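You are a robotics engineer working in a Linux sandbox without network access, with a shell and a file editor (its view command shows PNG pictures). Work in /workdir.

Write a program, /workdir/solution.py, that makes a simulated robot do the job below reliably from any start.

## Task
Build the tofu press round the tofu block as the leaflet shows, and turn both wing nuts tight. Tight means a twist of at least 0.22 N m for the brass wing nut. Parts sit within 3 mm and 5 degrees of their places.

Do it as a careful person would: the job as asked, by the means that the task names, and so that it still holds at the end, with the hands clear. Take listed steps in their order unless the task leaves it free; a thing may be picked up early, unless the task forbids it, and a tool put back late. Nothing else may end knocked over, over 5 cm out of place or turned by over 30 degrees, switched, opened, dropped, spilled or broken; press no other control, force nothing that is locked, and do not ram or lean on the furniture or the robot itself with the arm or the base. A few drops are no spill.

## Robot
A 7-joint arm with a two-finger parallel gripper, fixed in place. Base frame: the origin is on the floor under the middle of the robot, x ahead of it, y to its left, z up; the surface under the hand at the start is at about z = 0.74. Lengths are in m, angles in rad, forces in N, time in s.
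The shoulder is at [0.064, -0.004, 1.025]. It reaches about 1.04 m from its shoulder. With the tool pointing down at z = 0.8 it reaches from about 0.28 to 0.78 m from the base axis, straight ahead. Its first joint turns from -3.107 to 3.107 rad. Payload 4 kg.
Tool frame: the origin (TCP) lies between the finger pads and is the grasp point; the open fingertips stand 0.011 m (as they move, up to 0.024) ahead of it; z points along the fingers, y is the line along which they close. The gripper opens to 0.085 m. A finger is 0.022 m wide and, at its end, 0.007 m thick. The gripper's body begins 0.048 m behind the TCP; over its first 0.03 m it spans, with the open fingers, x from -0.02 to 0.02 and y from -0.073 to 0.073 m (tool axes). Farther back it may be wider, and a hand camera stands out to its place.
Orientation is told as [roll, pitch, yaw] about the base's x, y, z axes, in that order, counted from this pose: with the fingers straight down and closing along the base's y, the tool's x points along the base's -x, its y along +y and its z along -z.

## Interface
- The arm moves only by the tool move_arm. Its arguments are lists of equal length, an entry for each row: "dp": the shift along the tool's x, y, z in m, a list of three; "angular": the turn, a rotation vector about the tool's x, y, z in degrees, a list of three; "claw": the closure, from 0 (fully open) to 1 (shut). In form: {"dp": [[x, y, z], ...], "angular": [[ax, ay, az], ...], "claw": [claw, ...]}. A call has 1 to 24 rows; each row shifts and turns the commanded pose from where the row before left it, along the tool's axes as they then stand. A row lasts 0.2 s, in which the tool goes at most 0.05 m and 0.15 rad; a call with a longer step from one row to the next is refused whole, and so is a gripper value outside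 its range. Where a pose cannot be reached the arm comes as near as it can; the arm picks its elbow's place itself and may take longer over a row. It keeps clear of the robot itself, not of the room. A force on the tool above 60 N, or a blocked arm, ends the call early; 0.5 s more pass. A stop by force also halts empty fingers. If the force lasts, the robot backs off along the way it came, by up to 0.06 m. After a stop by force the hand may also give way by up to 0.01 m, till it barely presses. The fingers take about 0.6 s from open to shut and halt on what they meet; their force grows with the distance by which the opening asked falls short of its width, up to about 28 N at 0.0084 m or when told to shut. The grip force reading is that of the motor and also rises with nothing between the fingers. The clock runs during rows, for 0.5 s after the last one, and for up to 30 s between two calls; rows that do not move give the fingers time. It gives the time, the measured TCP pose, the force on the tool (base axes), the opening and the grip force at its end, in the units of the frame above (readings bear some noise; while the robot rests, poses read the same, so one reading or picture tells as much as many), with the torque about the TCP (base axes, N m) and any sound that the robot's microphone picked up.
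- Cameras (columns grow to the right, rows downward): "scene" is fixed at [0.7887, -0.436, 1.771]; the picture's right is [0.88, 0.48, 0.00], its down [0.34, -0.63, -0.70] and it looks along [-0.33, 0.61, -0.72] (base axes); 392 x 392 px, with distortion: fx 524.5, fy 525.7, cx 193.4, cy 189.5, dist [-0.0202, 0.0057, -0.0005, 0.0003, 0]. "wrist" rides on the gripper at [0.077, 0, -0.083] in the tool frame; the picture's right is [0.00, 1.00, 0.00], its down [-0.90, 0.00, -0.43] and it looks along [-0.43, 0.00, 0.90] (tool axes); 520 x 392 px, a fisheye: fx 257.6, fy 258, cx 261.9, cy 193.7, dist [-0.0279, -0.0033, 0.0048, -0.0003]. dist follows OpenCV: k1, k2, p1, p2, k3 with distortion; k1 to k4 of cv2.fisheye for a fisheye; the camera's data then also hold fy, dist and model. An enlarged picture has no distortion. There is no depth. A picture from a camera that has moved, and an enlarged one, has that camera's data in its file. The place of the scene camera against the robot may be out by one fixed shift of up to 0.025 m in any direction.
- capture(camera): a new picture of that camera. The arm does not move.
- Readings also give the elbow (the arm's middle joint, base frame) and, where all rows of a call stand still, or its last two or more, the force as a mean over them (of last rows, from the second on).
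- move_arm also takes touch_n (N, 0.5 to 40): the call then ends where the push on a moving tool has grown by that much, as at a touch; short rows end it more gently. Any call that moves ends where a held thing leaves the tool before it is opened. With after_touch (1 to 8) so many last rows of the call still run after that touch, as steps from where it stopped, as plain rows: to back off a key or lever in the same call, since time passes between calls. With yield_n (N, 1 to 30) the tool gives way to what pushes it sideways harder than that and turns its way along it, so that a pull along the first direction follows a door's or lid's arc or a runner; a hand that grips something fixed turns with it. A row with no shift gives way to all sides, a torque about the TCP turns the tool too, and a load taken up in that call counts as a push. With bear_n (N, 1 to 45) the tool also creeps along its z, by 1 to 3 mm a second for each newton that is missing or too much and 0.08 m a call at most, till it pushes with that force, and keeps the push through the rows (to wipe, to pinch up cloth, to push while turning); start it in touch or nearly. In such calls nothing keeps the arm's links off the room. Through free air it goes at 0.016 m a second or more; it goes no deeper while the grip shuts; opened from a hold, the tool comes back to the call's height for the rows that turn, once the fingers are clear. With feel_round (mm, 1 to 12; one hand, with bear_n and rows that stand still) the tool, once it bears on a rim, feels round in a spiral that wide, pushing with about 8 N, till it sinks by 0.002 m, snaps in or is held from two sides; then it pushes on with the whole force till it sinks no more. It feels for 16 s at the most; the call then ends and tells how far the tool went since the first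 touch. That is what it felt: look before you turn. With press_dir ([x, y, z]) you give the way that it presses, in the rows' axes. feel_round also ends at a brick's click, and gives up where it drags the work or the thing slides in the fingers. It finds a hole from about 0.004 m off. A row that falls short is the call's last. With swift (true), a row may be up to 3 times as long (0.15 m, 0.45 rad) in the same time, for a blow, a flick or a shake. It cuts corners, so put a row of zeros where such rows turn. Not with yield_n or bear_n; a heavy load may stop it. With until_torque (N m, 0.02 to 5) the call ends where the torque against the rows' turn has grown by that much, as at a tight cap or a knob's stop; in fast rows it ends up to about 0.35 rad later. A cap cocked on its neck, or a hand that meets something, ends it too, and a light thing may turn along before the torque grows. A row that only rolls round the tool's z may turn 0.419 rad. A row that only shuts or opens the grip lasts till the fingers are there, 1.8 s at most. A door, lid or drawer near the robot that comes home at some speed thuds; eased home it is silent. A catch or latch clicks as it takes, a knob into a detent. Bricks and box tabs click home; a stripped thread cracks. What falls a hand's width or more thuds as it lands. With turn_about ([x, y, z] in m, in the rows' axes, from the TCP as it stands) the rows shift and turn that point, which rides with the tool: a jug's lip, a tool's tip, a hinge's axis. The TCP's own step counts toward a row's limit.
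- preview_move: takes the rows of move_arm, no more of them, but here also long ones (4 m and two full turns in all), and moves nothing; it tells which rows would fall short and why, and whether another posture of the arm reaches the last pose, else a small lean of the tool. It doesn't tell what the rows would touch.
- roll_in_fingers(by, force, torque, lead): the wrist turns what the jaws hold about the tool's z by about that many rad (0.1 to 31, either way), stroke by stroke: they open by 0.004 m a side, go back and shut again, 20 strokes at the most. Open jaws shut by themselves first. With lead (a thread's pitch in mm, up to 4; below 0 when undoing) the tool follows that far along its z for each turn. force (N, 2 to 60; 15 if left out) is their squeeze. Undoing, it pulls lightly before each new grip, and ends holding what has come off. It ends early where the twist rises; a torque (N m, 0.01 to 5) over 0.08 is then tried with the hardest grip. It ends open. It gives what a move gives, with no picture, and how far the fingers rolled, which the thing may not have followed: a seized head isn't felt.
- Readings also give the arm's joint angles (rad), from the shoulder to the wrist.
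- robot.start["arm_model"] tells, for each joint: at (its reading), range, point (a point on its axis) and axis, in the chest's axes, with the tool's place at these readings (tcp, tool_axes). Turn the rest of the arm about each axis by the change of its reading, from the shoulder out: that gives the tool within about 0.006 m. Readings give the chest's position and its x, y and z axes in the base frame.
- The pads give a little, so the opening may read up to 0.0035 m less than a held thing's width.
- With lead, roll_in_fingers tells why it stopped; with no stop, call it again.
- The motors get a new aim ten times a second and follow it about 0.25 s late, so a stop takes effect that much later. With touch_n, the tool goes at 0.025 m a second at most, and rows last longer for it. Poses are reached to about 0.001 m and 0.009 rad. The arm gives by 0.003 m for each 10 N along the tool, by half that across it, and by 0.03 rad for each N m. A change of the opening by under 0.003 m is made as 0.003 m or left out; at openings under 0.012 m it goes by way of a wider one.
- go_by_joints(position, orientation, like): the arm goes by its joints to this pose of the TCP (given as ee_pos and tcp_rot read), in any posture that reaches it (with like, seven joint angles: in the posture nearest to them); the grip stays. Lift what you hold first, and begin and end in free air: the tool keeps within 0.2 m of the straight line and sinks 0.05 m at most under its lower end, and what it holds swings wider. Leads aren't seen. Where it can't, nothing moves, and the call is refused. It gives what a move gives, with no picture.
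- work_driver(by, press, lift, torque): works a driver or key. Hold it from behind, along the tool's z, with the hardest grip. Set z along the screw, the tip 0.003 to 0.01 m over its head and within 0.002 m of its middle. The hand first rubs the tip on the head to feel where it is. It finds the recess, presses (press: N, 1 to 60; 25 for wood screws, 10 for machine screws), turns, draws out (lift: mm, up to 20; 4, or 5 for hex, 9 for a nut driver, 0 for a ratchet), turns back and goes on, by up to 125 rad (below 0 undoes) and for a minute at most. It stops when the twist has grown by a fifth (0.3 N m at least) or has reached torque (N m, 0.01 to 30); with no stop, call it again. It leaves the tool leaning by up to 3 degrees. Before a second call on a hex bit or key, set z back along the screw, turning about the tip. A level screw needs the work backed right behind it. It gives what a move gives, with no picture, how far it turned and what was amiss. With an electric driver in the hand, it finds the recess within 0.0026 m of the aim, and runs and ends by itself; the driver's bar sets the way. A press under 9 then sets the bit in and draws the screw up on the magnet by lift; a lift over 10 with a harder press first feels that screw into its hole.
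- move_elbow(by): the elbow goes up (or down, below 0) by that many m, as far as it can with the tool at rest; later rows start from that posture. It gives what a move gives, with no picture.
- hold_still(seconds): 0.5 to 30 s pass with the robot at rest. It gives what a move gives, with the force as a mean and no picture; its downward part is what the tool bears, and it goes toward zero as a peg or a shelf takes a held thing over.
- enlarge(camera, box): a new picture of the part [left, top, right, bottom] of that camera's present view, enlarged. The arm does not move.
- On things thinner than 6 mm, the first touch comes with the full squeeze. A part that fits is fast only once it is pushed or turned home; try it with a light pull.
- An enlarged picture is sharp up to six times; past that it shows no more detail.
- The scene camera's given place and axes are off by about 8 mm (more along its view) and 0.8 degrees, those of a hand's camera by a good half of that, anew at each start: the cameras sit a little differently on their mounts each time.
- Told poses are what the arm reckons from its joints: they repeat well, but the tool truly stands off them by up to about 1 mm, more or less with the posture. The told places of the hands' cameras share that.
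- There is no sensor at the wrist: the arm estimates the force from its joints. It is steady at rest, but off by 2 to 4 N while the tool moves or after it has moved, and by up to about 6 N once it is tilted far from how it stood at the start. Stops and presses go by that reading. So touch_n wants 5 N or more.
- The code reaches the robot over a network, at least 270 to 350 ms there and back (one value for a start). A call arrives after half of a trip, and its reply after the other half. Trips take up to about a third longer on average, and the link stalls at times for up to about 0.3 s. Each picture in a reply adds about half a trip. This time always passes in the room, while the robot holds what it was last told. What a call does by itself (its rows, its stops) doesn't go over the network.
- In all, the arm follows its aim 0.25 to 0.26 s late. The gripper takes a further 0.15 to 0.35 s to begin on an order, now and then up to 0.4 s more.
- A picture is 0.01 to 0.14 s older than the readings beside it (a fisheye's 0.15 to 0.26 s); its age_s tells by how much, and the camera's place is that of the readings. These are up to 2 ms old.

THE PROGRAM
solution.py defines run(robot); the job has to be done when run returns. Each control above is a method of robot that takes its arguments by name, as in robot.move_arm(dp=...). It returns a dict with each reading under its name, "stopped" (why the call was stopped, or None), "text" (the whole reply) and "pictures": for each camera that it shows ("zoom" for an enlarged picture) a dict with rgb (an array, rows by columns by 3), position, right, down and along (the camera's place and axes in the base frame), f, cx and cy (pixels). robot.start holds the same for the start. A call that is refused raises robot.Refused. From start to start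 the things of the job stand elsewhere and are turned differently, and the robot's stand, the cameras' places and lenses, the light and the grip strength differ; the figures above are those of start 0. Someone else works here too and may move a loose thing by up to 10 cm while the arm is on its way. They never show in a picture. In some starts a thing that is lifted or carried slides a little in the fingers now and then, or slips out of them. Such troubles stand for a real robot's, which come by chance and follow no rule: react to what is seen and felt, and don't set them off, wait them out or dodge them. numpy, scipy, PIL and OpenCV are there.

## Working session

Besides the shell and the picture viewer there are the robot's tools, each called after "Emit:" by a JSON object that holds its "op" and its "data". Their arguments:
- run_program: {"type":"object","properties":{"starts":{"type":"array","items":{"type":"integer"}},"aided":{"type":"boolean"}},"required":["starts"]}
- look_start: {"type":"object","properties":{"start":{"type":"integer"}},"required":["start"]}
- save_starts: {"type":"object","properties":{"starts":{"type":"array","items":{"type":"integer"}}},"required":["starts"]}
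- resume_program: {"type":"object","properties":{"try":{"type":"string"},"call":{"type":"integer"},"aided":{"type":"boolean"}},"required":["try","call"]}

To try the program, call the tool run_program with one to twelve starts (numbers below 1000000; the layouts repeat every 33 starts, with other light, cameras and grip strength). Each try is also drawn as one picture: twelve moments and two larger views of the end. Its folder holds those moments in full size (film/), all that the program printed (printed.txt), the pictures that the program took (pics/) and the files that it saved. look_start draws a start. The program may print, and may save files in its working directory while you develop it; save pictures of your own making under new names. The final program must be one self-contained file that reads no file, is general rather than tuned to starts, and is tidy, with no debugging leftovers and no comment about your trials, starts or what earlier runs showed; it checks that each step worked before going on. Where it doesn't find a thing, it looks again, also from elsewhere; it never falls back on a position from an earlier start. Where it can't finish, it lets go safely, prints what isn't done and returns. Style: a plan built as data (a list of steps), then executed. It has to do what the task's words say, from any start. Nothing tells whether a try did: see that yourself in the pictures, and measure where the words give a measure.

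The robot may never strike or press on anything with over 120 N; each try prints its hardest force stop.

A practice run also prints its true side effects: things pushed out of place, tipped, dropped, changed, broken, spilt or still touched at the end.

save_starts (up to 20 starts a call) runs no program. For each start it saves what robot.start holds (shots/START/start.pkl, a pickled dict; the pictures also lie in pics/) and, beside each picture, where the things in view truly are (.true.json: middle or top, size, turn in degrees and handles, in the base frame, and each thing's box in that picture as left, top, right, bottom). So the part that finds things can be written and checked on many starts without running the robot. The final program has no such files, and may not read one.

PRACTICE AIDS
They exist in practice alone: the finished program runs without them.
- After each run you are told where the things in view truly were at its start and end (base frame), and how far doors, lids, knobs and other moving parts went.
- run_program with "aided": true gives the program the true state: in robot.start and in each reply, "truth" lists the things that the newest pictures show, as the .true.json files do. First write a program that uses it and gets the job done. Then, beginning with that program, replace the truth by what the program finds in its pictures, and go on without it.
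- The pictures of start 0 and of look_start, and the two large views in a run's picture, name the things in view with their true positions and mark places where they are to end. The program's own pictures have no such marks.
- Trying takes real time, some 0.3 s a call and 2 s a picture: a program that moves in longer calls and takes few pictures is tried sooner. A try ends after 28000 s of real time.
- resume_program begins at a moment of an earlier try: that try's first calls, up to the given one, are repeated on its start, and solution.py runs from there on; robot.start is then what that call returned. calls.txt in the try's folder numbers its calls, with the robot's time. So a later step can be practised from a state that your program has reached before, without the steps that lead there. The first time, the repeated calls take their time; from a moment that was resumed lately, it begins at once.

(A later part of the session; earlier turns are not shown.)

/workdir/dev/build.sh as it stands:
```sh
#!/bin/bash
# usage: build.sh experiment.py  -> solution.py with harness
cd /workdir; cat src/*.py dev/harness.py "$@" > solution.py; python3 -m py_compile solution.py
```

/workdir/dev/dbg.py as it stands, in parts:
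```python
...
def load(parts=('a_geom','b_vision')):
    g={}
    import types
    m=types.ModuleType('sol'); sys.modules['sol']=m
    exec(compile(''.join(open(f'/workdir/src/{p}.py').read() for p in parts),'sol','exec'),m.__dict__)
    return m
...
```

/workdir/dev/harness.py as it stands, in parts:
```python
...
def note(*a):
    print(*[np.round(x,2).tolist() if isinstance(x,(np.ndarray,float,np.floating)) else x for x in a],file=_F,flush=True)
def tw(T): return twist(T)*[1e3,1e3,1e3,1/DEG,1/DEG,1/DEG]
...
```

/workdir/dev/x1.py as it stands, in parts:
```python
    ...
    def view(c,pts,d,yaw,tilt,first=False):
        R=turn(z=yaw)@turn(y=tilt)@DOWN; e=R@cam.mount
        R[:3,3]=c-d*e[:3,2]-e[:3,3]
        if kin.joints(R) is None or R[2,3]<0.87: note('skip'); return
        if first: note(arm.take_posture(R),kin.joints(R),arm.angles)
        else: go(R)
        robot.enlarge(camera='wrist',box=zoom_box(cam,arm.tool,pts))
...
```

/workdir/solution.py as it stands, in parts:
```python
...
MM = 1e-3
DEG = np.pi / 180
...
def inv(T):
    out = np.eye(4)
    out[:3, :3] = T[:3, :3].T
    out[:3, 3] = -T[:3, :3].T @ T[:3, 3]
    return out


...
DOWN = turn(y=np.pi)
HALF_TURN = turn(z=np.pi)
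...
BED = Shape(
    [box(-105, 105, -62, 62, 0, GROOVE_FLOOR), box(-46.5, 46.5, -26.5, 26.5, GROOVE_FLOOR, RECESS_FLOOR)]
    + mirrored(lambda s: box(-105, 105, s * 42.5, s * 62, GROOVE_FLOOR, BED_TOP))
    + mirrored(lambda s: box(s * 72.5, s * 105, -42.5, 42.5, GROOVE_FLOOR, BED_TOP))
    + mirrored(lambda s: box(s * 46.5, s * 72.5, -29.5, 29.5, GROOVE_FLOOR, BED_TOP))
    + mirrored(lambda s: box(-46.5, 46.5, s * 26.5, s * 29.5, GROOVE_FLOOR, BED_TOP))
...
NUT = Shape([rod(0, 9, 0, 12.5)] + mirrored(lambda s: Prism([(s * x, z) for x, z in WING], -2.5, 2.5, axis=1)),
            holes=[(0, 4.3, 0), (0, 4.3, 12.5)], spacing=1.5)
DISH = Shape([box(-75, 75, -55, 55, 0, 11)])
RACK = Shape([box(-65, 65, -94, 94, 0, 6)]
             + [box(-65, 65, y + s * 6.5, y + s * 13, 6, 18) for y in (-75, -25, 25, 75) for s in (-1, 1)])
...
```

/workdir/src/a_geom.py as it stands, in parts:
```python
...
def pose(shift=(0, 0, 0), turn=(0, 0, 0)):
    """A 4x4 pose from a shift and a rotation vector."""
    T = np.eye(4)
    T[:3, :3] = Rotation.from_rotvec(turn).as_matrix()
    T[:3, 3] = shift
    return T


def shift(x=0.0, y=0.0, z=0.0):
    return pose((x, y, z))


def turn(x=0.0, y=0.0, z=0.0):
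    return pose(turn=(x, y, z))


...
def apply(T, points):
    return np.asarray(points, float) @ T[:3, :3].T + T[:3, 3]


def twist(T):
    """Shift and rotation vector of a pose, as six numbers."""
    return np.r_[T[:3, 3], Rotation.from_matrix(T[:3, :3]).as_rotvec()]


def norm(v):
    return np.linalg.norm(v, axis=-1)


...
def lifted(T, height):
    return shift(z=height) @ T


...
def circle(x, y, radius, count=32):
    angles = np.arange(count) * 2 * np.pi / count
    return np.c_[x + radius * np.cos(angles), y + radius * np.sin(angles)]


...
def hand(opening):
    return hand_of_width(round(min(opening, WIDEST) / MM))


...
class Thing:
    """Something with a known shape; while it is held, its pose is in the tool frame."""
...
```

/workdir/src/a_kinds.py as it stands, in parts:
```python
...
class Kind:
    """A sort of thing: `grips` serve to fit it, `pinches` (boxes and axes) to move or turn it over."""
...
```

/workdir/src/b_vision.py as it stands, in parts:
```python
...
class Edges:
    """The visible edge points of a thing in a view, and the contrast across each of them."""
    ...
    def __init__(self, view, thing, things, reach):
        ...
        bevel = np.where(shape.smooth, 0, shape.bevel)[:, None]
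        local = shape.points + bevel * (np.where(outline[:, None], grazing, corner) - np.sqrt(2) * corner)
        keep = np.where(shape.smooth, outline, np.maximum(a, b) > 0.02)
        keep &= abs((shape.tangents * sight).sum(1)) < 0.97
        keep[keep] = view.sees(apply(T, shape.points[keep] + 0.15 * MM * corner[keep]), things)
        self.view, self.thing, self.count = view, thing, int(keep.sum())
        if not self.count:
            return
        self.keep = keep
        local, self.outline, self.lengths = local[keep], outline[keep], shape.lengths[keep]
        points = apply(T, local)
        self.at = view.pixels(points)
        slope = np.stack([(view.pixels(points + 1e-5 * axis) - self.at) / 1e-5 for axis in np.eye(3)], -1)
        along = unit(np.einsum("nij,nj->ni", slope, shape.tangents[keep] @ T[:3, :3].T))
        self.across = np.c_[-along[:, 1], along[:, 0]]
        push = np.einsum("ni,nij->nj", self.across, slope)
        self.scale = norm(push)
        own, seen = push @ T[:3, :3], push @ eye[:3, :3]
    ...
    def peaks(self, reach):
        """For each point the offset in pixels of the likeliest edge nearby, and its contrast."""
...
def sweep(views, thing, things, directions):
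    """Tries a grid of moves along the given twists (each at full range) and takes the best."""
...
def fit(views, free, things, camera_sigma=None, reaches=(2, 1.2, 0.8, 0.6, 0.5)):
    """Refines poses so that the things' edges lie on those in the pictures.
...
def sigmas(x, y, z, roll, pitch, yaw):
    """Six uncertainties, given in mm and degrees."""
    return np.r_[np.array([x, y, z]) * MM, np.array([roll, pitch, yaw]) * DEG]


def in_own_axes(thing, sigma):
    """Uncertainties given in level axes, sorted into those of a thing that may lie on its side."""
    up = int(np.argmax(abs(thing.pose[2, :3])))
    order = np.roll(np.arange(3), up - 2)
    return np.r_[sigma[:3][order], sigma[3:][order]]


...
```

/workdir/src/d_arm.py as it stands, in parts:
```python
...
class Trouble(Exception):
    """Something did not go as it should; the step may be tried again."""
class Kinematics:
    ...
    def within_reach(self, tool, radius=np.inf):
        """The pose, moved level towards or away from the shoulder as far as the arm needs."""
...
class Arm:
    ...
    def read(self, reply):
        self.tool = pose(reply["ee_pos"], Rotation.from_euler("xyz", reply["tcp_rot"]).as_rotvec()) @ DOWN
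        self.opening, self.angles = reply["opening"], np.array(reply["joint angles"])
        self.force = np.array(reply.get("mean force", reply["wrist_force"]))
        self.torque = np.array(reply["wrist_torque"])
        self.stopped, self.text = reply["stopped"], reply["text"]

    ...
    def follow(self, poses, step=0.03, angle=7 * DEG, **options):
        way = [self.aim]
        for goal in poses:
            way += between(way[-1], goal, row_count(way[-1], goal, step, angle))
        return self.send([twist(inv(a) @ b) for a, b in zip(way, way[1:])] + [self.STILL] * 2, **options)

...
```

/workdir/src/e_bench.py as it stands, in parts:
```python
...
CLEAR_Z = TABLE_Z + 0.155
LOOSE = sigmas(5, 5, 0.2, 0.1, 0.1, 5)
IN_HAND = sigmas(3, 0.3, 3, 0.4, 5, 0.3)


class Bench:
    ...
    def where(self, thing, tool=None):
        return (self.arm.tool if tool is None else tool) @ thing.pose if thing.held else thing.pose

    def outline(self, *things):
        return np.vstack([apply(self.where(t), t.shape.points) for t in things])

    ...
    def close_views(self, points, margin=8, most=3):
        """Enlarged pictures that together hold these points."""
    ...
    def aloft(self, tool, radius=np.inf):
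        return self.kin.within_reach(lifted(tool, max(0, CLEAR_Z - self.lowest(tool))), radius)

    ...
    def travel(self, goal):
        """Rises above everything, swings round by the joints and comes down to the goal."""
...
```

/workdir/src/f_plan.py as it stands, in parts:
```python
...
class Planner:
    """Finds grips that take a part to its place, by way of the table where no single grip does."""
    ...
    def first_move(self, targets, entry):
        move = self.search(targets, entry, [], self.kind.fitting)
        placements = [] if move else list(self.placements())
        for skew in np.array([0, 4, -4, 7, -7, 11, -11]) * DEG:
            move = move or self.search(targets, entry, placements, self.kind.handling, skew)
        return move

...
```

```bash
cd /workdir; cat src/f_plan.py dev/aid.py dev/harness.py dev/t5.py dev/dbg.py
```

```text
# ---------------------------------------------------------------- choosing grips

ROOM = 9 * MM
HOVER = 0.06


def gap(opening, tool, things):
    """The least distance between the hand and the things, which are given as (shape, pose)."""
    body, least = hand(opening), np.inf
    for shape, T in things:
        least = min(least, shape.distance(apply(inv(T) @ tool, body.points)).min(),
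                    body.distance(apply(inv(tool) @ T, shape.points)).min())
    return least


class Relief:
    """A map of the heights of the things on the table, each a little wider than it is."""
    CELL, HALF = 2.5 * MM, 1.25

    def __init__(self, things):
        steps = np.arange(-self.HALF, self.HALF, self.CELL)
        self.spots = np.stack(np.meshgrid(steps, steps, indexing="ij"), -1)
        self.heights = np.full(self.spots.shape[:2], TABLE_Z)
        for thing in things:
            corners = apply(thing.pose, thing.shape.corners)
            low, high = self.cells(np.array([corners.min(0) - 0.01, corners.max(0) + 0.01]))
            area = np.s_[low[0]:high[0], low[1]:high[1]]
            for prism in thing.shape.prisms:
                self.heights[area] = np.maximum(self.heights[area], prism.tops(thing.pose, self.spots[area], 4 * MM))

    def cells(self, points):
        return np.clip(np.rint((points[..., :2] + self.HALF) / self.CELL).astype(int), 0, len(self.heights) - 1)

    def clears(self, points):
        cells = self.cells(points)
        return (points[..., 2] > self.heights[cells[..., 0], cells[..., 1]] - 1e-4).all(-1)

    def free_spots(self, middle, rim, count=12):
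        """The roomiest places inside the rim and within easy reach of the arm, with their room."""
        spots = self.spots[::4, ::4]
        room = ndimage.distance_transform_edt(self.heights[::4, ::4] <= TABLE_Z) * 4 * self.CELL
        room *= (abs(norm(spots - middle) - 0.48) < 0.14) & ((spots @ rim[:, :2].T + rim[:, 2]).max(-1) < 0)
        while count and room.max() > 0.035:
            best = np.unravel_index(np.argmax(room), room.shape)
            yield spots[best], room[best]
            room[norm(spots - spots[best]) < 0.06] = 0
            count -= 1


@dataclass
class Move:
    """How to take a part (a grip, and the tool's pose on it), and where to: a target or a rest."""
    part: Thing
    grip: Grip
    approach: np.ndarray
    to: np.ndarray
    final: bool
    cost: float


class Planner:
    """Finds grips that take a part to its place, by way of the table where no single grip does."""

    def __init__(self, bench, part):
        self.kin, self.rim, self.barred = bench.kin, bench.rim, bench.barred
        self.part, self.kind = part, part.kind
        self.relief = Relief([t for t in bench.things if t is not part and t.pose is not None])

    def effort(self, tools):
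        """How awkward poses are for the arm; infinite where they, or the way up, are out of reach."""
        q = self.kin.joints(tools)
        effort = (q[..., 6] / 2.6) ** 4 + (q[..., 4] / 1.5) ** 2 + (q[..., 5] / 1.9) ** 6 + (0.3 / q[..., 3]) ** 2
        above = lifted(tools, HOVER + 0.02)
        swerve = norm((self.kin.within_reach(above) - above)[..., :2, 3])
        free = np.isfinite(effort) & (swerve < 0.025) & self.kin.reaches(self.kin.within_reach(lifted(tools, 0.16)))
        return np.where(free, effort + swerve / 0.02, np.inf)

    def efforts(self, tools, grips):
        """The effort of each of the grips, with the tool at these poses and the hand over the table."""
        possible = (tools[:, 2, 2] < -np.cos(53 * DEG)) & (abs(tools[:, 2, 1]) < np.sin(25 * DEG))
        lowest = np.einsum("nij,nj->ni", grips.corners[possible], tools[possible, 2, :3]).min(1, initial=0.1)
        possible[possible] = lowest + tools[possible, 2, 3] > TABLE_Z + 1.5 * MM
        efforts = np.full(len(tools), np.inf)
        efforts[possible] = self.effort(tools[possible])
        return efforts

    def has_room(self, tool, grip):
        return self.relief.clears(apply(tool, hand(grip.width + 2 * ROOM).points))

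    def placements(self):
        for spot, room in self.relief.free_spots(self.kin.shoulder[:2], self.rim):
            for rest, yaw in itertools.product(self.kind.rests, np.arange(12) * 30 * DEG):
                T = self.kind.resting(rest, *spot, yaw)
                points = apply(T, self.kind.shape.points[::3])
                if all(self.relief.clears(points + [*side, 0]) for side in circle(0, 0, 0.012, 4)):
                    yield T, 0.05 / room + norm(spot - self.part.pose[:2, 3])

    def first_move(self, targets, entry):
        move = self.search(targets, entry, [], self.kind.fitting)
        placements = [] if move else list(self.placements())
        for skew in np.array([0, 4, -4, 7, -7, 11, -11]) * DEG:
            move = move or self.search(targets, entry, placements, self.kind.handling, skew)
        return move

    def search(self, targets, entry, placements, grips, skew=0.0):
        """The first move of the cheapest chain of moves; room for the hand is checked as needed."""
        approaches = np.array([grip.askew(skew) for grip in grips.all])
        tools = [self.part.pose @ approaches] + [T @ grips.tools for T, _ in placements]
        tolls = np.array([np.inf] + [5 + toll for _, toll in placements])
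        efforts = np.array([self.efforts(row, grips) for row in tools])
        efforts[0, [(self.part, grip) in self.barred for grip in grips.all]] = np.inf
        endings = np.array([self.effort(lifted(T, entry) @ grips.tools) for T in targets])
        endings[:, len(self.kind.grips):] = np.inf
        checked = set()
        while True:
            values, stops = [grips.costs + endings.min(0)], []
            for _ in range(4 if placements else 0):
                onward = efforts + (tolls + (efforts + values[-1]).min(1))[:, None]
                stops.append(onward.argmin(0))
                values.append(grips.costs + onward.min(0))
            totals = np.array(values) + efforts[0]
            if skew:
                totals[0] = np.inf
            if totals.min() == np.inf:
                return None
            depth, first = np.unravel_index(totals.argmin(), totals.shape)
            chain, n = [0], first
            for level in reversed(range(depth)):
                chain.append(stops[level][n])
                n = np.argmin(efforts[chain[-1]] + values[level])
            if checked.issuperset(chain):
                goal = placements[chain[1] - 1][0] if depth else targets[endings[:, first].argmin()]
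                return Move(self.part, grips.all[first], approaches[first], goal, not depth,
                            totals.min() + abs(skew) / DEG)
            for k in set(chain) - checked:
                for n in np.flatnonzero(np.isfinite(efforts[k])):
                    if not self.has_room(tools[k][n], grips.all[n]):
                        efforts[k, n] = np.inf
                checked.add(k)

_SH={'steel press bed':BED,'slatted drain board':DRAIN,'firm tofu block':TOFU,'long side board':LONG,'short end board':SHORT,'press lid':LID,'dark cross bar':BAR,'brass wing nut':NUT,'board rack':RACK,'blue tofu dish':DISH}
def truth_things(robot):
    out=[]
    for t in robot.truth:
        if t['name'] in _SH:
            sh=_SH[t['name']]; R=turn(z=t['yaw']*DEG)@turn(x=t.get('tilt',0)*DEG)
            out.append(Thing(t['name'],sh,shift(*t['centre'])@R@shift(*-sh.middle)))
            if sh is not NUT: out[-1].pose[2,3]=t['foot_top_z'][0]
    return out
def tr(robot,*names):
    for t in robot.truth:
        if any(n in t['name'] for n in names): note('   truth',t['name'],t['centre'],t['yaw'],t.get('tilt'))
def view_pose(b,c,d,yaw,tilt):
    R=turn(z=yaw)@turn(y=tilt)@DOWN; e=R@b.camera.mount
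    R[:3,3]=c-d*e[:3,2]-e[:3,3]; return R
def aided_setup(robot):
    b=Bench(robot); b.things=truth_things(robot); bed=[t for t in b.things if t.shape is BED][0]
    c=bed.pose[:3,3]; az=np.arctan2(c[1],c[0]-.06); V=[]
    for rel,d,tilt in ((-2.6,.33,0),(-1.3,.3,.3),(0,.42,.1),(1.3,.3,0),(2.6,.33,.3)):
        g=view_pose(b,c,d,az+np.pi+rel,tilt); g=b.aloft(g)
        b.travel(g); V+=b.close_views(b.outline(bed),15,1)
    for re in ((8,6,4,3),(4,3,2,1.5,1),(2,1.2,.8,.6,.5)):
        q=fit(V,{t:sigmas(1,1,.2,.1,.1,1) for t in b.things if t.shape not in (RACK,DISH)},b.things,sigmas(5,5,5,.5,.5,.5),re)
    note('cam',twist(b.camera.error)*1000,tw(bed.pose))
    return b,bed
def of(b,shape): return [t for t in b.things if t.shape is shape]
def simple_pick(b,part,G,width,opening,close=0.0):
    arm=b.arm
    arm.grip(opening); b.travel(part.pose@G@shift(z=-.06))
    v=b.close_views(b.outline(part)); sweep(v,part,b.things,level_moves(part,4*MM,2*DEG))
    q=fit(v,{part:in_own_axes(part,LOOSE)},b.things); note('pick',part.name,tw(part.pose),np.array(q[part]))
    b.move(part.pose@G@shift(z=-.02)); b.move(part.pose@G,step=.004,touch_n=10); b.move(part.pose@G)
    arm.grip(close); note(' grip',arm.opening*1000,tw(inv(part.pose@G)@arm.tool),arm.force,arm.stopped)
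    part.pose=inv(arm.tool)@part.pose; part.held=True; b.load=part
    b.move(lifted(arm.tool,.03),step=.01)
def let_go(b,opening):
    p=b.load; p.pose=b.where(p); p.held=False; b.load=None; b.arm.grip(opening)
def both(b,bed,tag=''):
    p=b.load; v=b.close_views(np.vstack([apply(bed.pose,BED.points[BED.points[:,2]<.023]),b.outline(p)]),0); p0,b0=p.pose.copy(),bed.pose.copy()
    q=fit(v,{bed:sigmas(2,2,.5,.1,.1,1),p:IN_HAND},b.things,reaches=(3,2,1.2,.8,.6,.5))
    note(' look',tag,'bed',tw(inv(b0)@bed.pose),np.array(q[bed]),'part',tw(inv(p0)@p.pose),np.array(q[p])); return v

def best(b,opts,f): return min(opts,key=lambda o:max(abs(q[6]) if (q:=b.kin.joints(T)) is not None else 9 for T in f(o)))
def about(point,*turns):
    T=shift(*np.array(point)*MM); R=np.eye(4)
    for t in turns: R=R@t
    return T@R@inv(T)

import pickle as _pk, time as _time, traceback as _tb
class _Spy:
    def __init__(s,r): s._r=r; s.start=r.start; s.Refused=r.Refused; s.log=[('start',{},r.start)]; s.truth=r.start.get('truth')
    def __getattr__(s,n):
        f=getattr(s._r,n)
        def g(**k):
            r=f(**k); s.log.append((n,k,r))
            if r.get('truth'): s.truth=r['truth']
            return r
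        return g
_F=open('note.txt','w')
def note(*a):
    print(*[np.round(x,2).tolist() if isinstance(x,(np.ndarray,float,np.floating)) else x for x in a],file=_F,flush=True)
def tw(T): return twist(T)*[1e3,1e3,1e3,1/DEG,1/DEG,1/DEG]
def run(robot):
    spy=_Spy(robot)
    try: main(spy)
    except Exception: note(_tb.format_exc()); print(_tb.format_exc()[-600:])
    finally: _pk.dump(spy.log,open('log.pkl','wb'))
import sys; sys.path.insert(0,'dev')
from dbg import *
import time,types
S=load(('a_geom','a_kinds','b_vision','d_arm','e_bench','f_plan')); globals().update({k:v for k,v in S.__dict__.items() if not k.startswith('__')})
K={'steel press bed':PRESS_BED,'slatted drain board':DRAIN_BOARD,'firm tofu block':TOFU_BLOCK,'long side board':LONG_BOARD,'short end board':SHORT_BOARD,'press lid':PRESS_LID,'dark cross bar':CROSS_BAR,'brass wing nut':WING_NUT,'board rack':Kind('rack',RACK),'blue tofu dish':Kind('dish',DISH),'leaflet':Kind('leaflet',LEAFLET)}
def layout(i):
    T={}
    for f in glob.glob(f'shots/{i}/pics/*.true.json'):
        d=json.load(open(f)); d=d if isinstance(d,list) else d.get('things',d)
        for t in d: T[(t['name'],tuple(t['centre']))]=t
    out=[]
    for t in T.values():
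        if t['name'] in K:
            k=K[t['name']]; out.append(Thing(k.name,k.shape,shift(*t['centre'])@turn(z=t['yaw']*DEG)@turn(x=t.get('tilt',0)*DEG)@pose(-k.shape.middle),kind=k))
            if k is not WING_NUT: out[-1].pose[2,3]=t['foot_top_z'][0]
    return out
PL={DRAIN_BOARD:[shift(z=.02)],TOFU_BLOCK:[shift(z=.034)],LONG_BOARD:[shift(0,s*.036,.014) for s in(1,-1)],SHORT_BOARD:[shift(s*.054,0,.022)@QUARTER_TURN for s in (1,-1)],PRESS_LID:[shift(z=.074)],CROSS_BAR:[shift(z=.104)],WING_NUT:[shift(s*.088,0,.13) for s in (1,-1)]}
EN={SHORT_BOARD:.066,CROSS_BAR:.033,LONG_BOARD:.014}
if __name__=='__main__':
  t0=time.time(); print({k.name:len(k.handling.all) for k in PL},time.time()-t0,len(hand(.03).points))
  for i in map(int,sys.argv[1:]) if sys.argv[1:] else range(33):
    st=pickle.load(open(f'shots/{i}/start.pkl','rb')); kin=Kinematics(st); things=layout(i); bed=[t for t in things if t.kind is PRESS_BED][0]; out=[]
    b=types.SimpleNamespace(kin=kin,things=things,barred=set(),rim=ConvexHull(np.vstack([apply(t.pose,t.shape.corners)[:,:2] for t in things])).equations)
    q=np.array([.3,.5,0,1.3,.4,1.1,-2]); assert np.allclose(kin.joints(kin.tool(q)),q)
    for k in PL:
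        parts=sorted([t for t in things if t.kind is k],key=lambda t:norm(t.pose[:2,3]))
        for p,P in zip(parts,PL[k]):
            t0=time.time(); tg=[bed.pose@P@turn(z=a) for a in np.arange(0,2*np.pi,np.pi/(6 if k is WING_NUT else 1))]; s=''
            pl=Planner(b,p)
            if all(pl.effort(lifted(t,EN.get(k,.01))@g.tool)==np.inf for t in tg for g in k.grips): out.append(k.name+' TARGET'); continue
            for n in range(5):
                m=Planner(b,p).first_move(tg,EN.get(k,.01))
                if not m: s+=' FAIL(%d spots, %d grips)'%(len(list(pl.relief.free_spots(kin.shoulder[:2],b.rim))),np.isfinite(pl.efforts(p.pose@k.handling.tools,k.handling)).sum()); break
                if m.final: break
                s+=' [%.0f>%.0f]'%tuple(np.arccos(np.clip(-(T@m.grip.tool)[2,2],-1,1))/DEG for T in (p.pose,m.to))+' sk%.0f'%(twist(inv(m.grip.tool)@m.approach)[3]/DEG)*(not np.allclose(m.grip.tool,m.approach)); p.pose=m.to
            if s and (k is not WING_NUT or 'FAIL' in s or 'sk' in s): out.append(k.name[:5]+s+' %.0fs'%(time.time()-t0))
            p.pose=tg[0]
    print(i,'; '.join(out),flush=True)
import sys,pickle,glob,json,numpy as np,cv2
def load(parts=('a_geom','b_vision')):
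    g={}
    import types
    m=types.ModuleType('sol'); sys.modules['sol']=m
    exec(compile(''.join(open(f'/workdir/src/{p}.py').read() for p in parts),'sol','exec'),m.__dict__)
    return m
def overlay(S,view,things,show=None,k=2,hand=False):
    im=cv2.resize(view.lens['rgb'][:,:,::-1],None,fx=k,fy=k,interpolation=cv2.INTER_CUBIC)
    for t in (show or things):
        if t.pose is None: continue
        e=S.Edges(view,t,things,0.001)
        if not e.count: continue
        miss,c=e.peaks(0.0006); noise=np.hypot(0.3,0.12e-3*e.scale)
        for p,m,cc,n in zip(e.at,miss,c,noise):
            q=(p+0.5)*k-0.5
            cv2.circle(im,(int(q[0]*16),int(q[1]*16)),16,(0,255,0) if cc>2 and abs(m)<3*n else (0,0,255),-1,cv2.LINE_AA,4)
    if hand:
        for pr in view.hand:
            for a,b,*_ in pr.edges:
                P=view.pixels(S.apply(view.tool,np.linspace(a,b,12)))*k
                cv2.polylines(im,[np.clip(P,-5000,5000).astype(np.int32)],False,(255,255,0),1)
    return im
def sheet(ims,cols,path,sz=None):
    if sz: ims=[cv2.resize(i,None,fx=sz/max(i.shape[:2]),fy=sz/max(i.shape[:2]),interpolation=cv2.INTER_AREA) for i in ims]
    h=max(i.shape[0] for i in ims); w=max(i.shape[1] for i in ims)
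    ims=[np.pad(i,((0,h-i.shape[0]),(0,w-i.shape[1]),(0,0))) for i in ims]
    while len(ims)%cols: ims.append(np.zeros_like(ims[0]))
    cv2.imwrite(path,np.vstack([np.hstack(ims[i:i+cols]) for i in range(0,len(ims),cols)]))
```

View /workdir/start0/pics/000_scene.png

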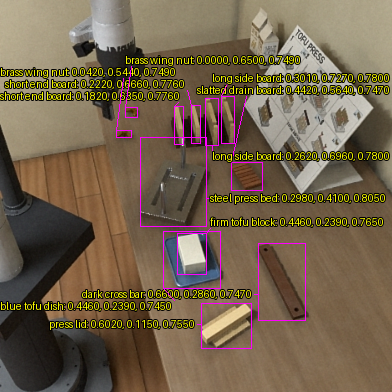

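View /workdir/start0/pics/000_wrist.png

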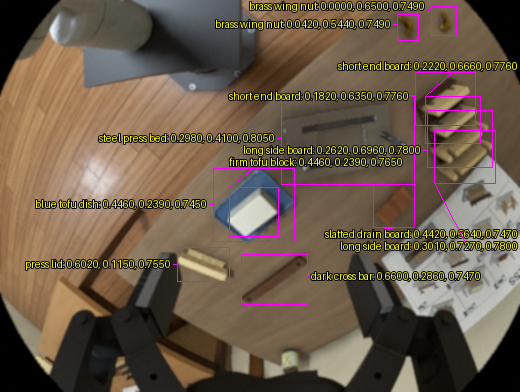

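```bash
cd /workdir; cat dev/x3.py; ls runs out; ls shots/0 shots/0/pics; cat shots/0/pics/*scene*.true.json | head -c 3500
```

```text
def main(robot):
    b,bed=aided_setup(robot); arm=b.arm
    part=of(b,LONG)[0]; P=shift(0,.036,.022); I=np.eye(4)
    G=best(b,[grasp(.012,(0,0,61.5),0,F) for F in (I,HALF_TURN)],lambda G:[part.pose@G])
    simple_pick(b,part,G,.012,.03)
    F=best(b,[I,HALF_TURN],lambda F:[bed.pose@P@F@G])
    def tool(off): return bed.pose@P@off@F@inv(part.pose)
    def rel(): return tw(inv(bed.pose@P)@b.where(part)@F)
    b.travel(tool(shift(z=.06))); both(b,bed)
    def way(x,y,z,roll,pitch): return shift(x*MM,y*MM,z*MM)@about((72,6,0),turn(y=pitch*DEG),turn(x=-roll*DEG))
    def regrip():
        let_go(b,.022); b.move(bed.pose@P@shift(z=-.008)@F@G); part.pose=bed.pose@P@shift(z=-.008)@F
        arm.grip(0); part.pose=inv(arm.tool)@part.pose; part.held=True; b.load=part
    b.move(tool(shift(z=.006)),step=.003); both(b,bed)
    for dx,dy in ((0,0),(0,1),(0,-1),(0,1.5),(0,-1.5),(0,2),(0,-2),(1,0),(-1,0),(1.5,0),(-1.5,0),(2,0),(-2,0),(0,3),(3,0)):
        b.move(tool(shift(z=.006)),step=.003); both(b,bed); E=shift(dx*MM,dy*MM)
        b.move(tool(E@shift(z=.001)),step=.002); f0=arm.force; r0=rel()
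        arm.follow([tool(E@shift(z=-.003))],step=.001); r1=rel(); f1=arm.force-f0
        arm.follow([tool(E@shift(z=-.006))],step=.001)
        note('RES',dx,dy,r0[[0,1,2,5]],r1[:3],f1,rel()[:3],arm.force-f0)
        if rel()[2]<-4: b.move(tool(shift(z=-.007))); regrip()
    tr(robot,'bed','long')
out:
010_start17.pkl
010_start17.png
010_start2.pkl
010_start2.png
a.png
b.png
mos_scene_0.png
mos_scene_1.png
mos_scene_2.png
mos_wrist_0.png
mos_wrist_1.png
mos_wrist_2.png
t1.pkl
x.npy

runs:
002_start1
004_start2
005_start2
006_start2
007_start7
008_start7
009_start2
009_start3
009_start4
009_start6
009_start7
010_start17
010_start2
011_start2
012_start2
013_start2
014_start2
015_start2
016_start2
shots/0:
pics
start.pkl

shots/0/pics:
000_scene.json
000_scene.png
000_scene.true.json
000_wrist.json
000_wrist.png
000_wrist.true.json
{"time_s": 0.0, "things": [{"name": "steel press bed", "centre": [0.298, 0.41, 0.805], "size": [0.21, 0.124, 0.131], "yaw": 103.0, "tilt": 0, "foot_top_z": [0.74, 0.871], "box": [140, 137, 206, 226]}, {"name": "slatted drain board", "centre": [0.442, 0.564, 0.747], "size": [0.092, 0.052, 0.014], "yaw": 142.0, "tilt": 0, "foot_top_z": [0.74, 0.754], "box": [231, 162, 262, 190]}, {"name": "firm tofu block", "centre": [0.446, 0.239, 0.765], "size": [0.088, 0.052, 0.04], "yaw": -48.0, "tilt": 0, "foot_top_z": [0.745, 0.785], "box": [177, 233, 206, 274]}, {"name": "long side board", "centre": [0.262, 0.696, 0.78], "size": [0.144, 0.012, 0.068], "yaw": -53.0, "tilt": 0, "foot_top_z": [0.746, 0.814], "box": [205, 98, 218, 145]}, {"name": "long side board", "centre": [0.301, 0.727, 0.78], "size": [0.144, 0.012, 0.068], "yaw": -53.0, "tilt": 0, "foot_top_z": [0.746, 0.814], "box": [221, 96, 234, 143]}, {"name": "short end board", "centre": [0.182, 0.635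, 0.776], "size": [0.108, 0.012, 0.06], "yaw": -53.0, "tilt": 0, "foot_top_z": [0.746, 0.806], "box": [174, 106, 183, 144]}, {"name": "short end board", "centre": [0.222, 0.666, 0.776], "size": [0.108, 0.012, 0.06], "yaw": -53.0, "tilt": 0, "foot_top_z": [0.746, 0.806], "box": [191, 105, 200, 143]}, {"name": "press lid", "centre": [0.602, 0.115, 0.755], "size": [0.122, 0.057, 0.03], "yaw": -116.0, "tilt": 0, "foot_top_z": [0.74, 0.77], "box": [201, 303, 251, 348]}, {"name": "dark cross bar", "centre": [0.66, 0.286, 0.747], "size": [0.208, 0.028, 0.014], "yaw": -44.0, "tilt": 0, "foot_top_z": [0.74, 0.754], "box": [258, 243, 305, 320]}, {"name": "brass wing nut", "centre": [0.042, 0.544, 0.749], "size": [0.046, 0.018, 0.024], "yaw": 25.0, "tilt": 90, "foot_top_z": [0.74, 0.758], "box": [116, 130, 131, 137]}, {"name": "brass wing nut", "centre": [0.0, 0.65, 0.749], "size": [0.046, 0.018, 0.024], "yaw": -8.0, "tilt": 90, "foot_top_z": [0.74, 0.758], "box": [125, 107, 137, 117]}, {"name": "blue tofu dish", "centre": [0.446, 0.239, 0.745], "size": [0.15, 0.11, 0.011], "yaw": -45.0, "tilt": 0, "foot_top_z": [0.74, 0.751], "box": [163, 231, 220, 288]}]}
```

```bash
cd /workdir; python3 - <<'E'
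import re
s=open('src/b_vision.py').read()
s=s.replace("        self.keep = keep\n","")
s=s[:s.index("def in_own_axes")]+'''def in_plane(normal, sliding, leaving, spinning, tipping):
    """Uncertainties (mm, degrees) of a thing that can slide and spin on a plane with this normal."""
    along = abs(normal) > 0.7
    return sigmas(*np.where(along, leaving, sliding), *np.where(along, spinning, tipping))


def track(views, thing, things, distance, angle):
    """Follows a thing that may have slid on the table or between the pads; tells how well it fits."""
    first, normal, second = thing.pose[:3, :3] if thing.held else thing.pose[[0, 2, 1], :3]
    sigma = in_plane(normal, 4, 0.3, 5, 0.3)
    zero, results, before = np.zeros(3), [], thing.pose
    for far in (False, True):
        thing.pose = before
        if far:
            sweep(views, thing, things, [np.r_[first * distance, zero], np.r_[second * distance, zero],
                                         np.r_[zero, normal * angle]])
        results.append((fit(views, {thing: sigma}, things)[thing][0] - 0.02 * far, thing.pose))
    share, thing.pose = max(results, key=lambda result: result[0])
    return share
'''
open('src/b_vision.py','w').write(s)
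s=open('src/e_bench.py').read()
s=s.replace("LOOSE = sigmas(5, 5, 0.2, 0.1, 0.1, 5)\nIN_HAND = sigmas(3, 0.3, 3, 0.4, 5, 0.3)\n","")
open('src/e_bench.py','w').write(s)
E
cat > src/g_hands.py <<'E'


# ---------------------------------------------------------------- taking, putting down and fitting

FOUND = 0.6
BED_PLAY = sigmas(2, 2, 0.5, 0.1, 0.1, 1)


class Lost(Trouble):
    """A thing is not where it was thought to be."""

    def __init__(self, thing):
        super().__init__(f"the {thing.name} is not where it was")
        self.thing = thing


class Handler(Bench):
    """Takes parts and sets them down, looking before and after."""

    def measure(self, thing):
        """Looks closely at a thing on the table or in the hand; tells how far it had moved."""
        before = thing.pose
        views = self.close_views(self.outline(thing), 14)
        share = track(views, thing, self.things, 7 * MM, 8 * DEG)
        moved = norm(apply(thing.pose, thing.shape.corners) - apply(before, thing.shape.corners)).max()
        note("  measure", thing.name, share, tw(inv(before) @ thing.pose))
        if share < FOUND:
            thing.pose = before
            raise Lost(thing)
        return moved

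    def lower(self, tool, push=9):
        """Goes gently to a pose; tells how far above it something stopped the hand."""
        if self.arm.follow([tool], step=4 * MM, touch_n=push):
            return 0.0
        note("  lower stopped", self.arm.stopped, self.arm.force, tw(inv(tool) @ self.arm.tool))
        return self.arm.tool[2, 3] - tool[2, 3]

    def rise(self, height, step=0.012):
        straight = lifted(self.arm.aim, min(height, 0.03))
        self.move(self.kin.within_reach(straight), self.kin.within_reach(lifted(self.arm.aim, height)), step=step)

    def take(self, move):
        """Picks a part up; False if it was found so far from its place that the grip must be chosen anew."""
        part, grip, arm = move.part, move.grip, self.arm
        arm.grip(grip.width + 2 * ROOM)
        self.travel(lifted(part.pose @ move.approach, HOVER))
        if self.measure(part) > 5 * MM:
            return False
        tool = part.pose @ move.approach
        self.move(self.kin.within_reach(lifted(tool, 0.04)))
        if self.lower(tool) > 2 * MM:
            self.barred.add((part, grip))
            raise Trouble(f"the hand met something on its way to the {part.name}")
        arm.grip(grip.width - part.kind.squeeze)
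        note("  grip", part.name, arm.opening * 1000, arm.stopped, arm.force)
        if abs(arm.opening - grip.width + min(part.kind.squeeze - MM, 0) ) > 6 * MM:
            arm.grip(grip.width + 2 * ROOM)
            raise Lost(part)
        slid = twist(inv(arm.tool) @ part.pose @ move.approach) * [1, 0, 1, 0, 1, 0]
        part.pose, part.held, self.load = pose(slid[:3], slid[3:]) @ inv(grip.tool), True, part
        self.rise(HOVER + 0.02)
        self.measure(part)
        return True

    def let_go(self, room=ROOM):
        part = self.load
        part.pose, part.held, self.load = self.where(part), False, None
        self.arm.grip(self.arm.opening + 2 * room)

    def put_down(self, place):
        part = self.load
        self.travel(lifted(place, HOVER) @ inv(part.pose))
        self.measure(part)
        self.move(self.kin.within_reach(lifted(place, 0.02) @ inv(part.pose)), step=0.015)
        if self.lower(lifted(place, 0.5 * MM) @ inv(part.pose)) > 4 * MM:
            raise Trouble(f"there is no room to put the {part.name} down")
        self.let_go()
        part.pose = place
        self.rise(HOVER)
        self.measure(part)

    def fetch(self, kind, seats, entry):
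        """Gets a part of this kind into the hand, held so that it can go to one of the seats; tells which."""
        for _ in range(8):
            targets = [self.bed.pose @ seat for seat in seats]
            moves = [Planner(self, t).first_move(targets, entry) for t in self.things if t.kind is kind and not t.placed]
            if not any(moves):
                raise Trouble(f"no grip on the {kind.name} is within reach")
            move = min(filter(None, moves), key=lambda m: m.cost)
            note(" move", kind.name, move.final, move.cost, tw(move.part.pose), tw(move.to))
            if self.take(move):
                if move.final:
                    return inv(self.bed.pose) @ move.to
                self.put_down(move.to)
        raise Trouble(f"the {kind.name} could not be got into a fitting grip")

    def look_at_bed(self):
        """Measures the bed with what is built on it, and the part in the hand."""
        bed, before = self.bed, self.bed.pose
        points = apply(bed.pose, bed.shape.points)
        views = self.close_views(np.vstack([points, self.outline(self.load)]) if self.load else points, 0)
        free = {bed: BED_PLAY}
        if self.load:
            free[self.load] = in_plane(self.load.pose[1, :3], 3, 0.3, 5, 0.3)
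            p0 = self.load.pose
        found = fit(views, free, self.things, reaches=(3, 2, 1.2, 0.8, 0.6, 0.5))
        note("  bed", tw(inv(before) @ bed.pose), np.array(found[bed]), *([tw(inv(p0) @ self.load.pose), np.array(found[self.load])] if self.load else []))
        if found[bed][0] < 0.4:
            bed.pose = before
            raise Lost(bed)
        for thing in self.things:
            if thing.placed:
                thing.pose = bed.pose @ inv(before) @ thing.pose
        if self.load and found[self.load][0] < FOUND:
            self.measure(self.load)

    def tool_for(self, seat, height=0.0):
        return self.bed.pose @ lifted(seat, height) @ inv(self.load.pose)

    def line_up(self, seat, height):
        """Holds the load that high over its seat, looking and correcting till it is true."""
        for _ in range(4):
            self.move(self.kin.within_reach(self.tool_for(seat, height)), step=0.01)
            aimed = self.tool_for(seat, height)
            self.look_at_bed()
            corners = apply(self.load.pose, self.load.shape.corners)
            if norm(apply(aimed, corners) - apply(self.tool_for(seat, height), corners)).max() < 1.2 * MM:
                break
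        self.move(self.tool_for(seat, height), step=0.003)

    def release_height(self, seat):
        """How far over its seat the load must be let go for the fingers to keep off what is built."""
        built = [(t.shape, t.pose) for t in self.things if t.placed or t is self.bed]
        for height in np.arange(0.7, 6, 0.5) * MM:
            if gap(self.arm.opening + 6 * MM, self.tool_for(seat, height), built) > 1.2 * MM:
                return height
        raise Trouble(f"the {self.load.name} sits badly in the fingers")

    def misfit(self, part, seat):
        """How far a part is from its seat, in m and rad."""
        off = twist(inv(self.bed.pose @ seat @ pose(part.shape.middle)) @ self.where(part) @ pose(part.shape.middle))
        return off

    def fit_in(self, seat, entry):
        part = self.load
        self.travel(self.tool_for(seat, entry + 0.04))
        self.measure(part)
        self.look_at_bed()
        for aside in np.array([(0, 0), (0, 0), (0, 1), (0, -1), (1, 0), (-1, 0)]) * MM:
            self.line_up(seat @ shift(*aside), entry + 5 * MM)
            height = self.release_height(seat)
            note("  at entry", self.misfit(part, seat) * [1e3, 1e3, 1e3, 57.3, 57.3, 57.3], height * 1000)
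            short = self.lower(self.tool_for(seat @ shift(*aside), height))
            self.look_at_bed()
            off = self.misfit(part, seat)
            note("  down", short * 1000, off * [1e3, 1e3, 1e3, 57.3, 57.3, 57.3], self.arm.force)
            if off[2] < height + 1.5 * MM and norm(off[3:]) < 2 * DEG:
                break
            self.rise(entry + 5 * MM - short)
        else:
            raise Trouble(f"the {part.name} does not go into its place")
        self.let_go(3 * MM)
        part.pose = self.bed.pose @ seat
        self.rise(0.05)
        self.look_at_bed()
        found = fit(self.close_views(self.outline(part)), {part: sigmas(2, 2, 1, 2, 2, 2)}, self.things)[part]
        off = self.misfit(part, seat)
        note("  placed", off * [1e3, 1e3, 1e3, 57.3, 57.3, 57.3], np.array(found))
        part.placed = True
E
cat > dev/aid.py <<'E'

_K={'steel press bed':PRESS_BED,'slatted drain board':DRAIN_BOARD,'firm tofu block':TOFU_BLOCK,'long side board':LONG_BOARD,'short end board':SHORT_BOARD,'press lid':PRESS_LID,'dark cross bar':CROSS_BAR,'brass wing nut':WING_NUT,'board rack':Kind('rack',RACK),'blue tofu dish':Kind('dish',DISH)}
def truth_things(robot):
    out=[]
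    for t in robot.truth:
        if t['name'] in _K:
            k=_K[t['name']]; sh=k.shape; R=turn(z=t['yaw']*DEG)@turn(x=t.get('tilt',0)*DEG)
            out.append(Thing(k.name,sh,shift(*t['centre'])@R@shift(*-sh.middle),kind=k))
            if sh is not NUT: out[-1].pose[2,3]=t['foot_top_z'][0]
    return out
def tr(robot,*names):
    for t in robot.truth:
        if any(n in t['name'] for n in names): note('   truth',t['name'],t['centre'],t['yaw'],t.get('tilt'),t['foot_top_z'])
def view_pose(b,c,d,yaw,tilt):
    R=turn(z=yaw)@turn(y=tilt)@DOWN; e=R@b.camera.mount
    R[:3,3]=c-d*e[:3,2]-e[:3,3]; return R
def aided_setup(robot,cls):
    b=cls(robot); b.things=truth_things(robot); b.bed=bed=[t for t in b.things if t.shape is BED][0]
    b.rim=ConvexHull(np.vstack([apply(t.pose,t.shape.corners)[:,:2] for t in b.things])).equations
    c=bed.pose[:3,3]; az=np.arctan2(c[1],c[0]-.06); V=[]
    for rel,d,tilt in ((-2.6,.33,0),(-1.3,.3,.3),(0,.42,.1),(1.3,.3,0),(2.6,.33,.3)):
        g=view_pose(b,c,d,az+np.pi+rel,tilt); g=b.aloft(g)
        b.travel(g); V+=b.close_views(b.outline(bed),15,1)
    for re in ((8,6,4,3),(4,3,2,1.5,1),(2,1.2,.8,.6,.5)):
        q=fit(V,{t:sigmas(1,1,.2,.1,.1,1) for t in b.things if t.shape not in (RACK,DISH)},b.things,sigmas(5,5,5,.5,.5,.5),re)
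    note('cam',twist(b.camera.error)*1000,tw(bed.pose))
    return b,bed
def of(b,shape): return [t for t in b.things if t.shape is shape]
E
cat > dev/x4.py <<'E'

STEPS=[(DRAIN_BOARD,shift(z=.02),.003),(TOFU_BLOCK,shift(z=.034),.003)]+[(LONG_BOARD,shift(0,s*.036,.014),.009) for s in (1,-1)]+[(SHORT_BOARD,shift(s*.054,0,.022)@QUARTER_TURN,.061) for s in (1,-1)]+[(PRESS_LID,shift(z=.074),.009),(CROSS_BAR,shift(z=.104),.027)]
def main(robot):
    b,bed=aided_setup(robot,Handler)
    for k,seat,entry in STEPS:
        note('STEP',k.name,len(robot.log))
        seat=b.fetch(k,[seat,seat@HALF_TURN],entry+5*MM); b.fit_in(seat,entry)
    b.rise(.05); note('END',len(robot.log))
    _pk.dump(([(t.name,t.pose,t.placed) for t in b.things],b.camera.error,b.camera.mount,b.rim),open('state.pkl','wb'))
E
dev/build.sh dev/aid.py dev/x4.py
```

```text
(no output)
```

Emit:
{"op": "run_program", "data": {"starts": [2], "aided": true}}

```text
start 2: the program ran to its end; ended at 126 s after 64 calls; force stops 0; side effects: tp tofu is still touched; picture: runs/017_start2/film.png
truly, at the start (base frame, m): steel press bed middle [0.417, 0.099, 0.805], turned 116.0 degrees; slatted drain board middle [0.601, 0.104, 0.747], turned -107.0 degrees; firm tofu block middle [0.411, -0.133, 0.765], turned -120.0 degrees; long side board middle [0.57, 0.385, 0.78], turned -124.0 degrees; long side board middle [0.612, 0.357, 0.78], turned -124.0 degrees; short end board middle [0.487, 0.441, 0.776], turned -124.0 degrees; short end board middle [0.529, 0.413, 0.776], turned -124.0 degrees; press lid middle [0.357, -0.296, 0.755], turned -29.0 degrees; dark cross bar middle [0.591, -0.147, 0.747], turned 80.0 degrees; brass wing nut middle [0.348, 0.27, 0.749], turned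 -104.0 degrees; brass wing nut middle [0.301, 0.436, 0.749], turned 60.0 degrees; blue tofu dish middle [0.411, -0.133, 0.745], turned -117.0 degrees; leaflet middle [0.794, 0.058, 0.873], turned -91.0 degrees; board rack middle [0.549, 0.399, 0.749], turned -124.0 degrees
truly, at the end (base frame, m): steel press bed middle [0.417, 0.099, 0.805], turned 116.0 degrees; slatted drain board middle [0.417, 0.099, 0.765], turned 116.0 degrees; firm tofu block middle [0.411, -0.133, 0.844], turned -120.0 degrees; long side board middle [0.57, 0.385, 0.78], turned -124.0 degrees; long side board middle [0.612, 0.357, 0.78], turned -124.0 degrees; short end board middle [0.487, 0.441, 0.776], turned -124.0 degrees; short end board middle [0.529, 0.413, 0.776], turned -124.0 degrees; press lid middle [0.357, -0.296, 0.755], turned -29.0 degrees; dark cross bar middle [0.591, -0.147, 0.747], turned 80.0 degrees; brass wing nut middle [0.348, 0.27, 0.749], turned -104.0 degrees; brass wing nut middle [0.301, 0.436, 0.749], turned 60.0 degrees; blue tofu dish middle [0.411, -0.133, 0.745], turned -117.0 degrees; leaflet middle [0.794, 0.058, 0.873], turned -91.0 degrees
Traceback (most recent call last):
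  File "solution.py", line 1129, in run
    try: main(spy)
         ~~~~^^^^^
  File "solution.py", line 1166, in main
    seat=b.fetch(k,[seat,seat@HALF_TURN],entry+5*MM); b.fit_in(seat,entry)
  File "solution.py", line 1033, in fetch
    if self.take(move):
       ~~~~~~~~~^^^^^^
  File "solution.py", line 1004, in take
    self.measure(part)
    ~~~~~~~~~~~~^^^^^^
  File "solution.py", line 970, in measure
    raise Lost(thing)
<run_path>.Lost: the tofu is not where it was
```

```bash
cd /workdir; cat $(ls -d runs/*|tail -1)/note.txt
```

```text
cam [-1.74, -3.37, 7.39, -5.41, 6.98, 5.75] [416.63, 99.19, 740.56, 0.14, -0.0, 115.73]
STEP drain board 19
 move drain board True 0.6 [600.63, 103.44, 739.24, -0.08, -0.1, -107.45] [416.66, 99.17, 760.56, 0.14, -0.0, 115.73]
  measure drain board 0.87 [-0.72, 0.45, -0.23, 0.05, 0.18, -0.04]
  grip drain board 51.6 None [-0.69, -0.41, 0.52]
  measure drain board 0.86 [0.33, 0.23, -0.15, 0.14, -0.18, -0.42]
  measure drain board 0.85 [-0.17, 0.09, 0.17, -0.0, 0.31, -0.0]
  bed [-0.08, -0.15, -0.61, -0.01, -0.01, -0.06] [0.94, 0.61] [-0.6, 0.12, 0.77, 0.0, 0.43, 0.0] [0.83, 0.56]
  bed [-0.12, 0.17, 0.06, 0.04, -0.01, 0.08] [0.91, 0.79] [0.51, -0.1, -0.78, -0.08, -0.53, -0.14] [0.83, 0.81]
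  bed [-0.22, -0.03, 0.22, -0.01, 0.0, -0.04] [0.89, 0.8] [0.01, 0.15, 0.01, -0.11, 0.01, -0.17] [0.83, 0.8]
  at entry [0.41, 0.01, 7.88, -0.02, 0.24, -0.17] 0.7
  bed [0.27, -0.09, -0.04, -0.04, -0.0, 0.05] [0.95, 0.85] [-0.15, -0.06, 0.26, -0.06, 0.29, 0.07] [0.91, 0.86]
  down 0.0 [-0.08, -0.38, 0.78, -0.04, 0.53, -0.14] [-0.63, 1.29, -0.59]
  bed [0.32, 0.02, -0.23, 0.03, 0.12, -0.1] [0.96, 0.91]
  placed [-0.39, 0.6, -0.4, -1.75, -2.1, -0.32] [0.6, 0.56]
STEP tofu 53
 move tofu True 0.21 [409.97, -132.78, 744.89, -0.08, -0.05, -120.01] [416.65, 99.4, 773.96, 0.05, 0.08, 115.67]
  measure tofu 0.93 [-0.25, 1.2, -0.9, -0.06, 0.15, -0.14]
  grip tofu 46.8 None [-0.54, -0.42, 1.21]
  measure tofu 0.53 [4.15, 0.15, -7.97, 0.07, -0.09, -0.21]
Traceback (most recent call last):
  File "solution.py", line 1129, in run
    try: main(spy)
         ~~~~^^^^^
  File "solution.py", line 1166, in main
    seat=b.fetch(k,[seat,seat@HALF_TURN],entry+5*MM); b.fit_in(seat,entry)
  File "solution.py", line 1033, in fetch
    if self.take(move):
       ~~~~~~~~~^^^^^^
  File "solution.py", line 1004, in take
    self.measure(part)
    ~~~~~~~~~~~~^^^^^^
  File "solution.py", line 970, in measure
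    raise Lost(thing)
<run_path>.Lost: the tofu is not where it was
```

```bash
cd /workdir; cat > dev/snap.py <<'E'

import os as _os
_os.makedirs('ov',exist_ok=True); _N=[0]
def overlay(view,things,show,k=1.5):
    im=cv2.resize(view.lens['rgb'][:,:,::-1],None,fx=k,fy=k,interpolation=cv2.INTER_CUBIC)
    for t in show:
        if t.pose is None: continue
        e=Edges(view,t,things,0.001)
        if not e.count: continue
        miss,c=e.peaks(0.0006); noise=np.hypot(0.3,0.12e-3*e.scale)
        for p,m,cc,n,o in zip(e.at,miss,c,noise,e.outline):
            q=(p+0.5)*k-0.5
            cv2.circle(im,(int(q[0]*16),int(q[1]*16)),20 if o else 12,(0,255,0) if cc>2 and abs(m)<3*n else (0,0,255),-1,cv2.LINE_AA,4)
    return im
def snap(views,things,show):
    _N[0]+=1
    for i,v in enumerate(views): cv2.imwrite(f'ov/{_N[0]:03d}_{i}.jpg',overlay(v,things,show))
    return '#%d'%_N[0]
E
python3 - <<'E'
s=open('/workdir/src/g_hands.py').read()
s=s.replace('note("  measure", thing.name,','note("  measure", snap(views, self.things, [thing]), thing.name,')
s=s.replace('note("  bed", tw','note("  bed", snap(views, self.things, free), tw')
open('/workdir/src/g_hands.py','w').write(s)
E
sed -i 's#dev/harness.py "\$@"#dev/harness.py dev/snap.py "$@"#' dev/build.sh; ls runs/017_start2/pics | tail -4; cat dev/sheet.py; python3 dev/sheet.py out/a.png 2 0 500 $(ls runs/017_start2/pics/*.png | tail -2)
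```

```text
074_zoom.json
074_zoom.png
080_zoom.json
080_zoom.png
import sys,cv2,numpy as np
out=sys.argv[1]; cols=int(sys.argv[2]); rot=int(sys.argv[3]); sz=int(sys.argv[4])
ims=[]
for f in sys.argv[5:]:
    im=cv2.imread(f)
    if rot: im=im[::-1,::-1].copy()
    s=sz/max(im.shape[:2]); im=cv2.resize(im,None,fx=s,fy=s,interpolation=cv2.INTER_AREA if s<1 else cv2.INTER_CUBIC)
    c=np.zeros((sz,sz,3),np.uint8); c[:im.shape[0],:im.shape[1]]=im[:sz,:sz]
    cv2.putText(c,f.split('/')[-1][:-4],(4,14),0,0.45,(0,255,255),1); ims.append(c)
while len(ims)%cols: ims.append(np.zeros_like(ims[0]))
cv2.imwrite(out,np.vstack([np.hstack(ims[i:i+cols]) for i in range(0,len(ims),cols)]))
```

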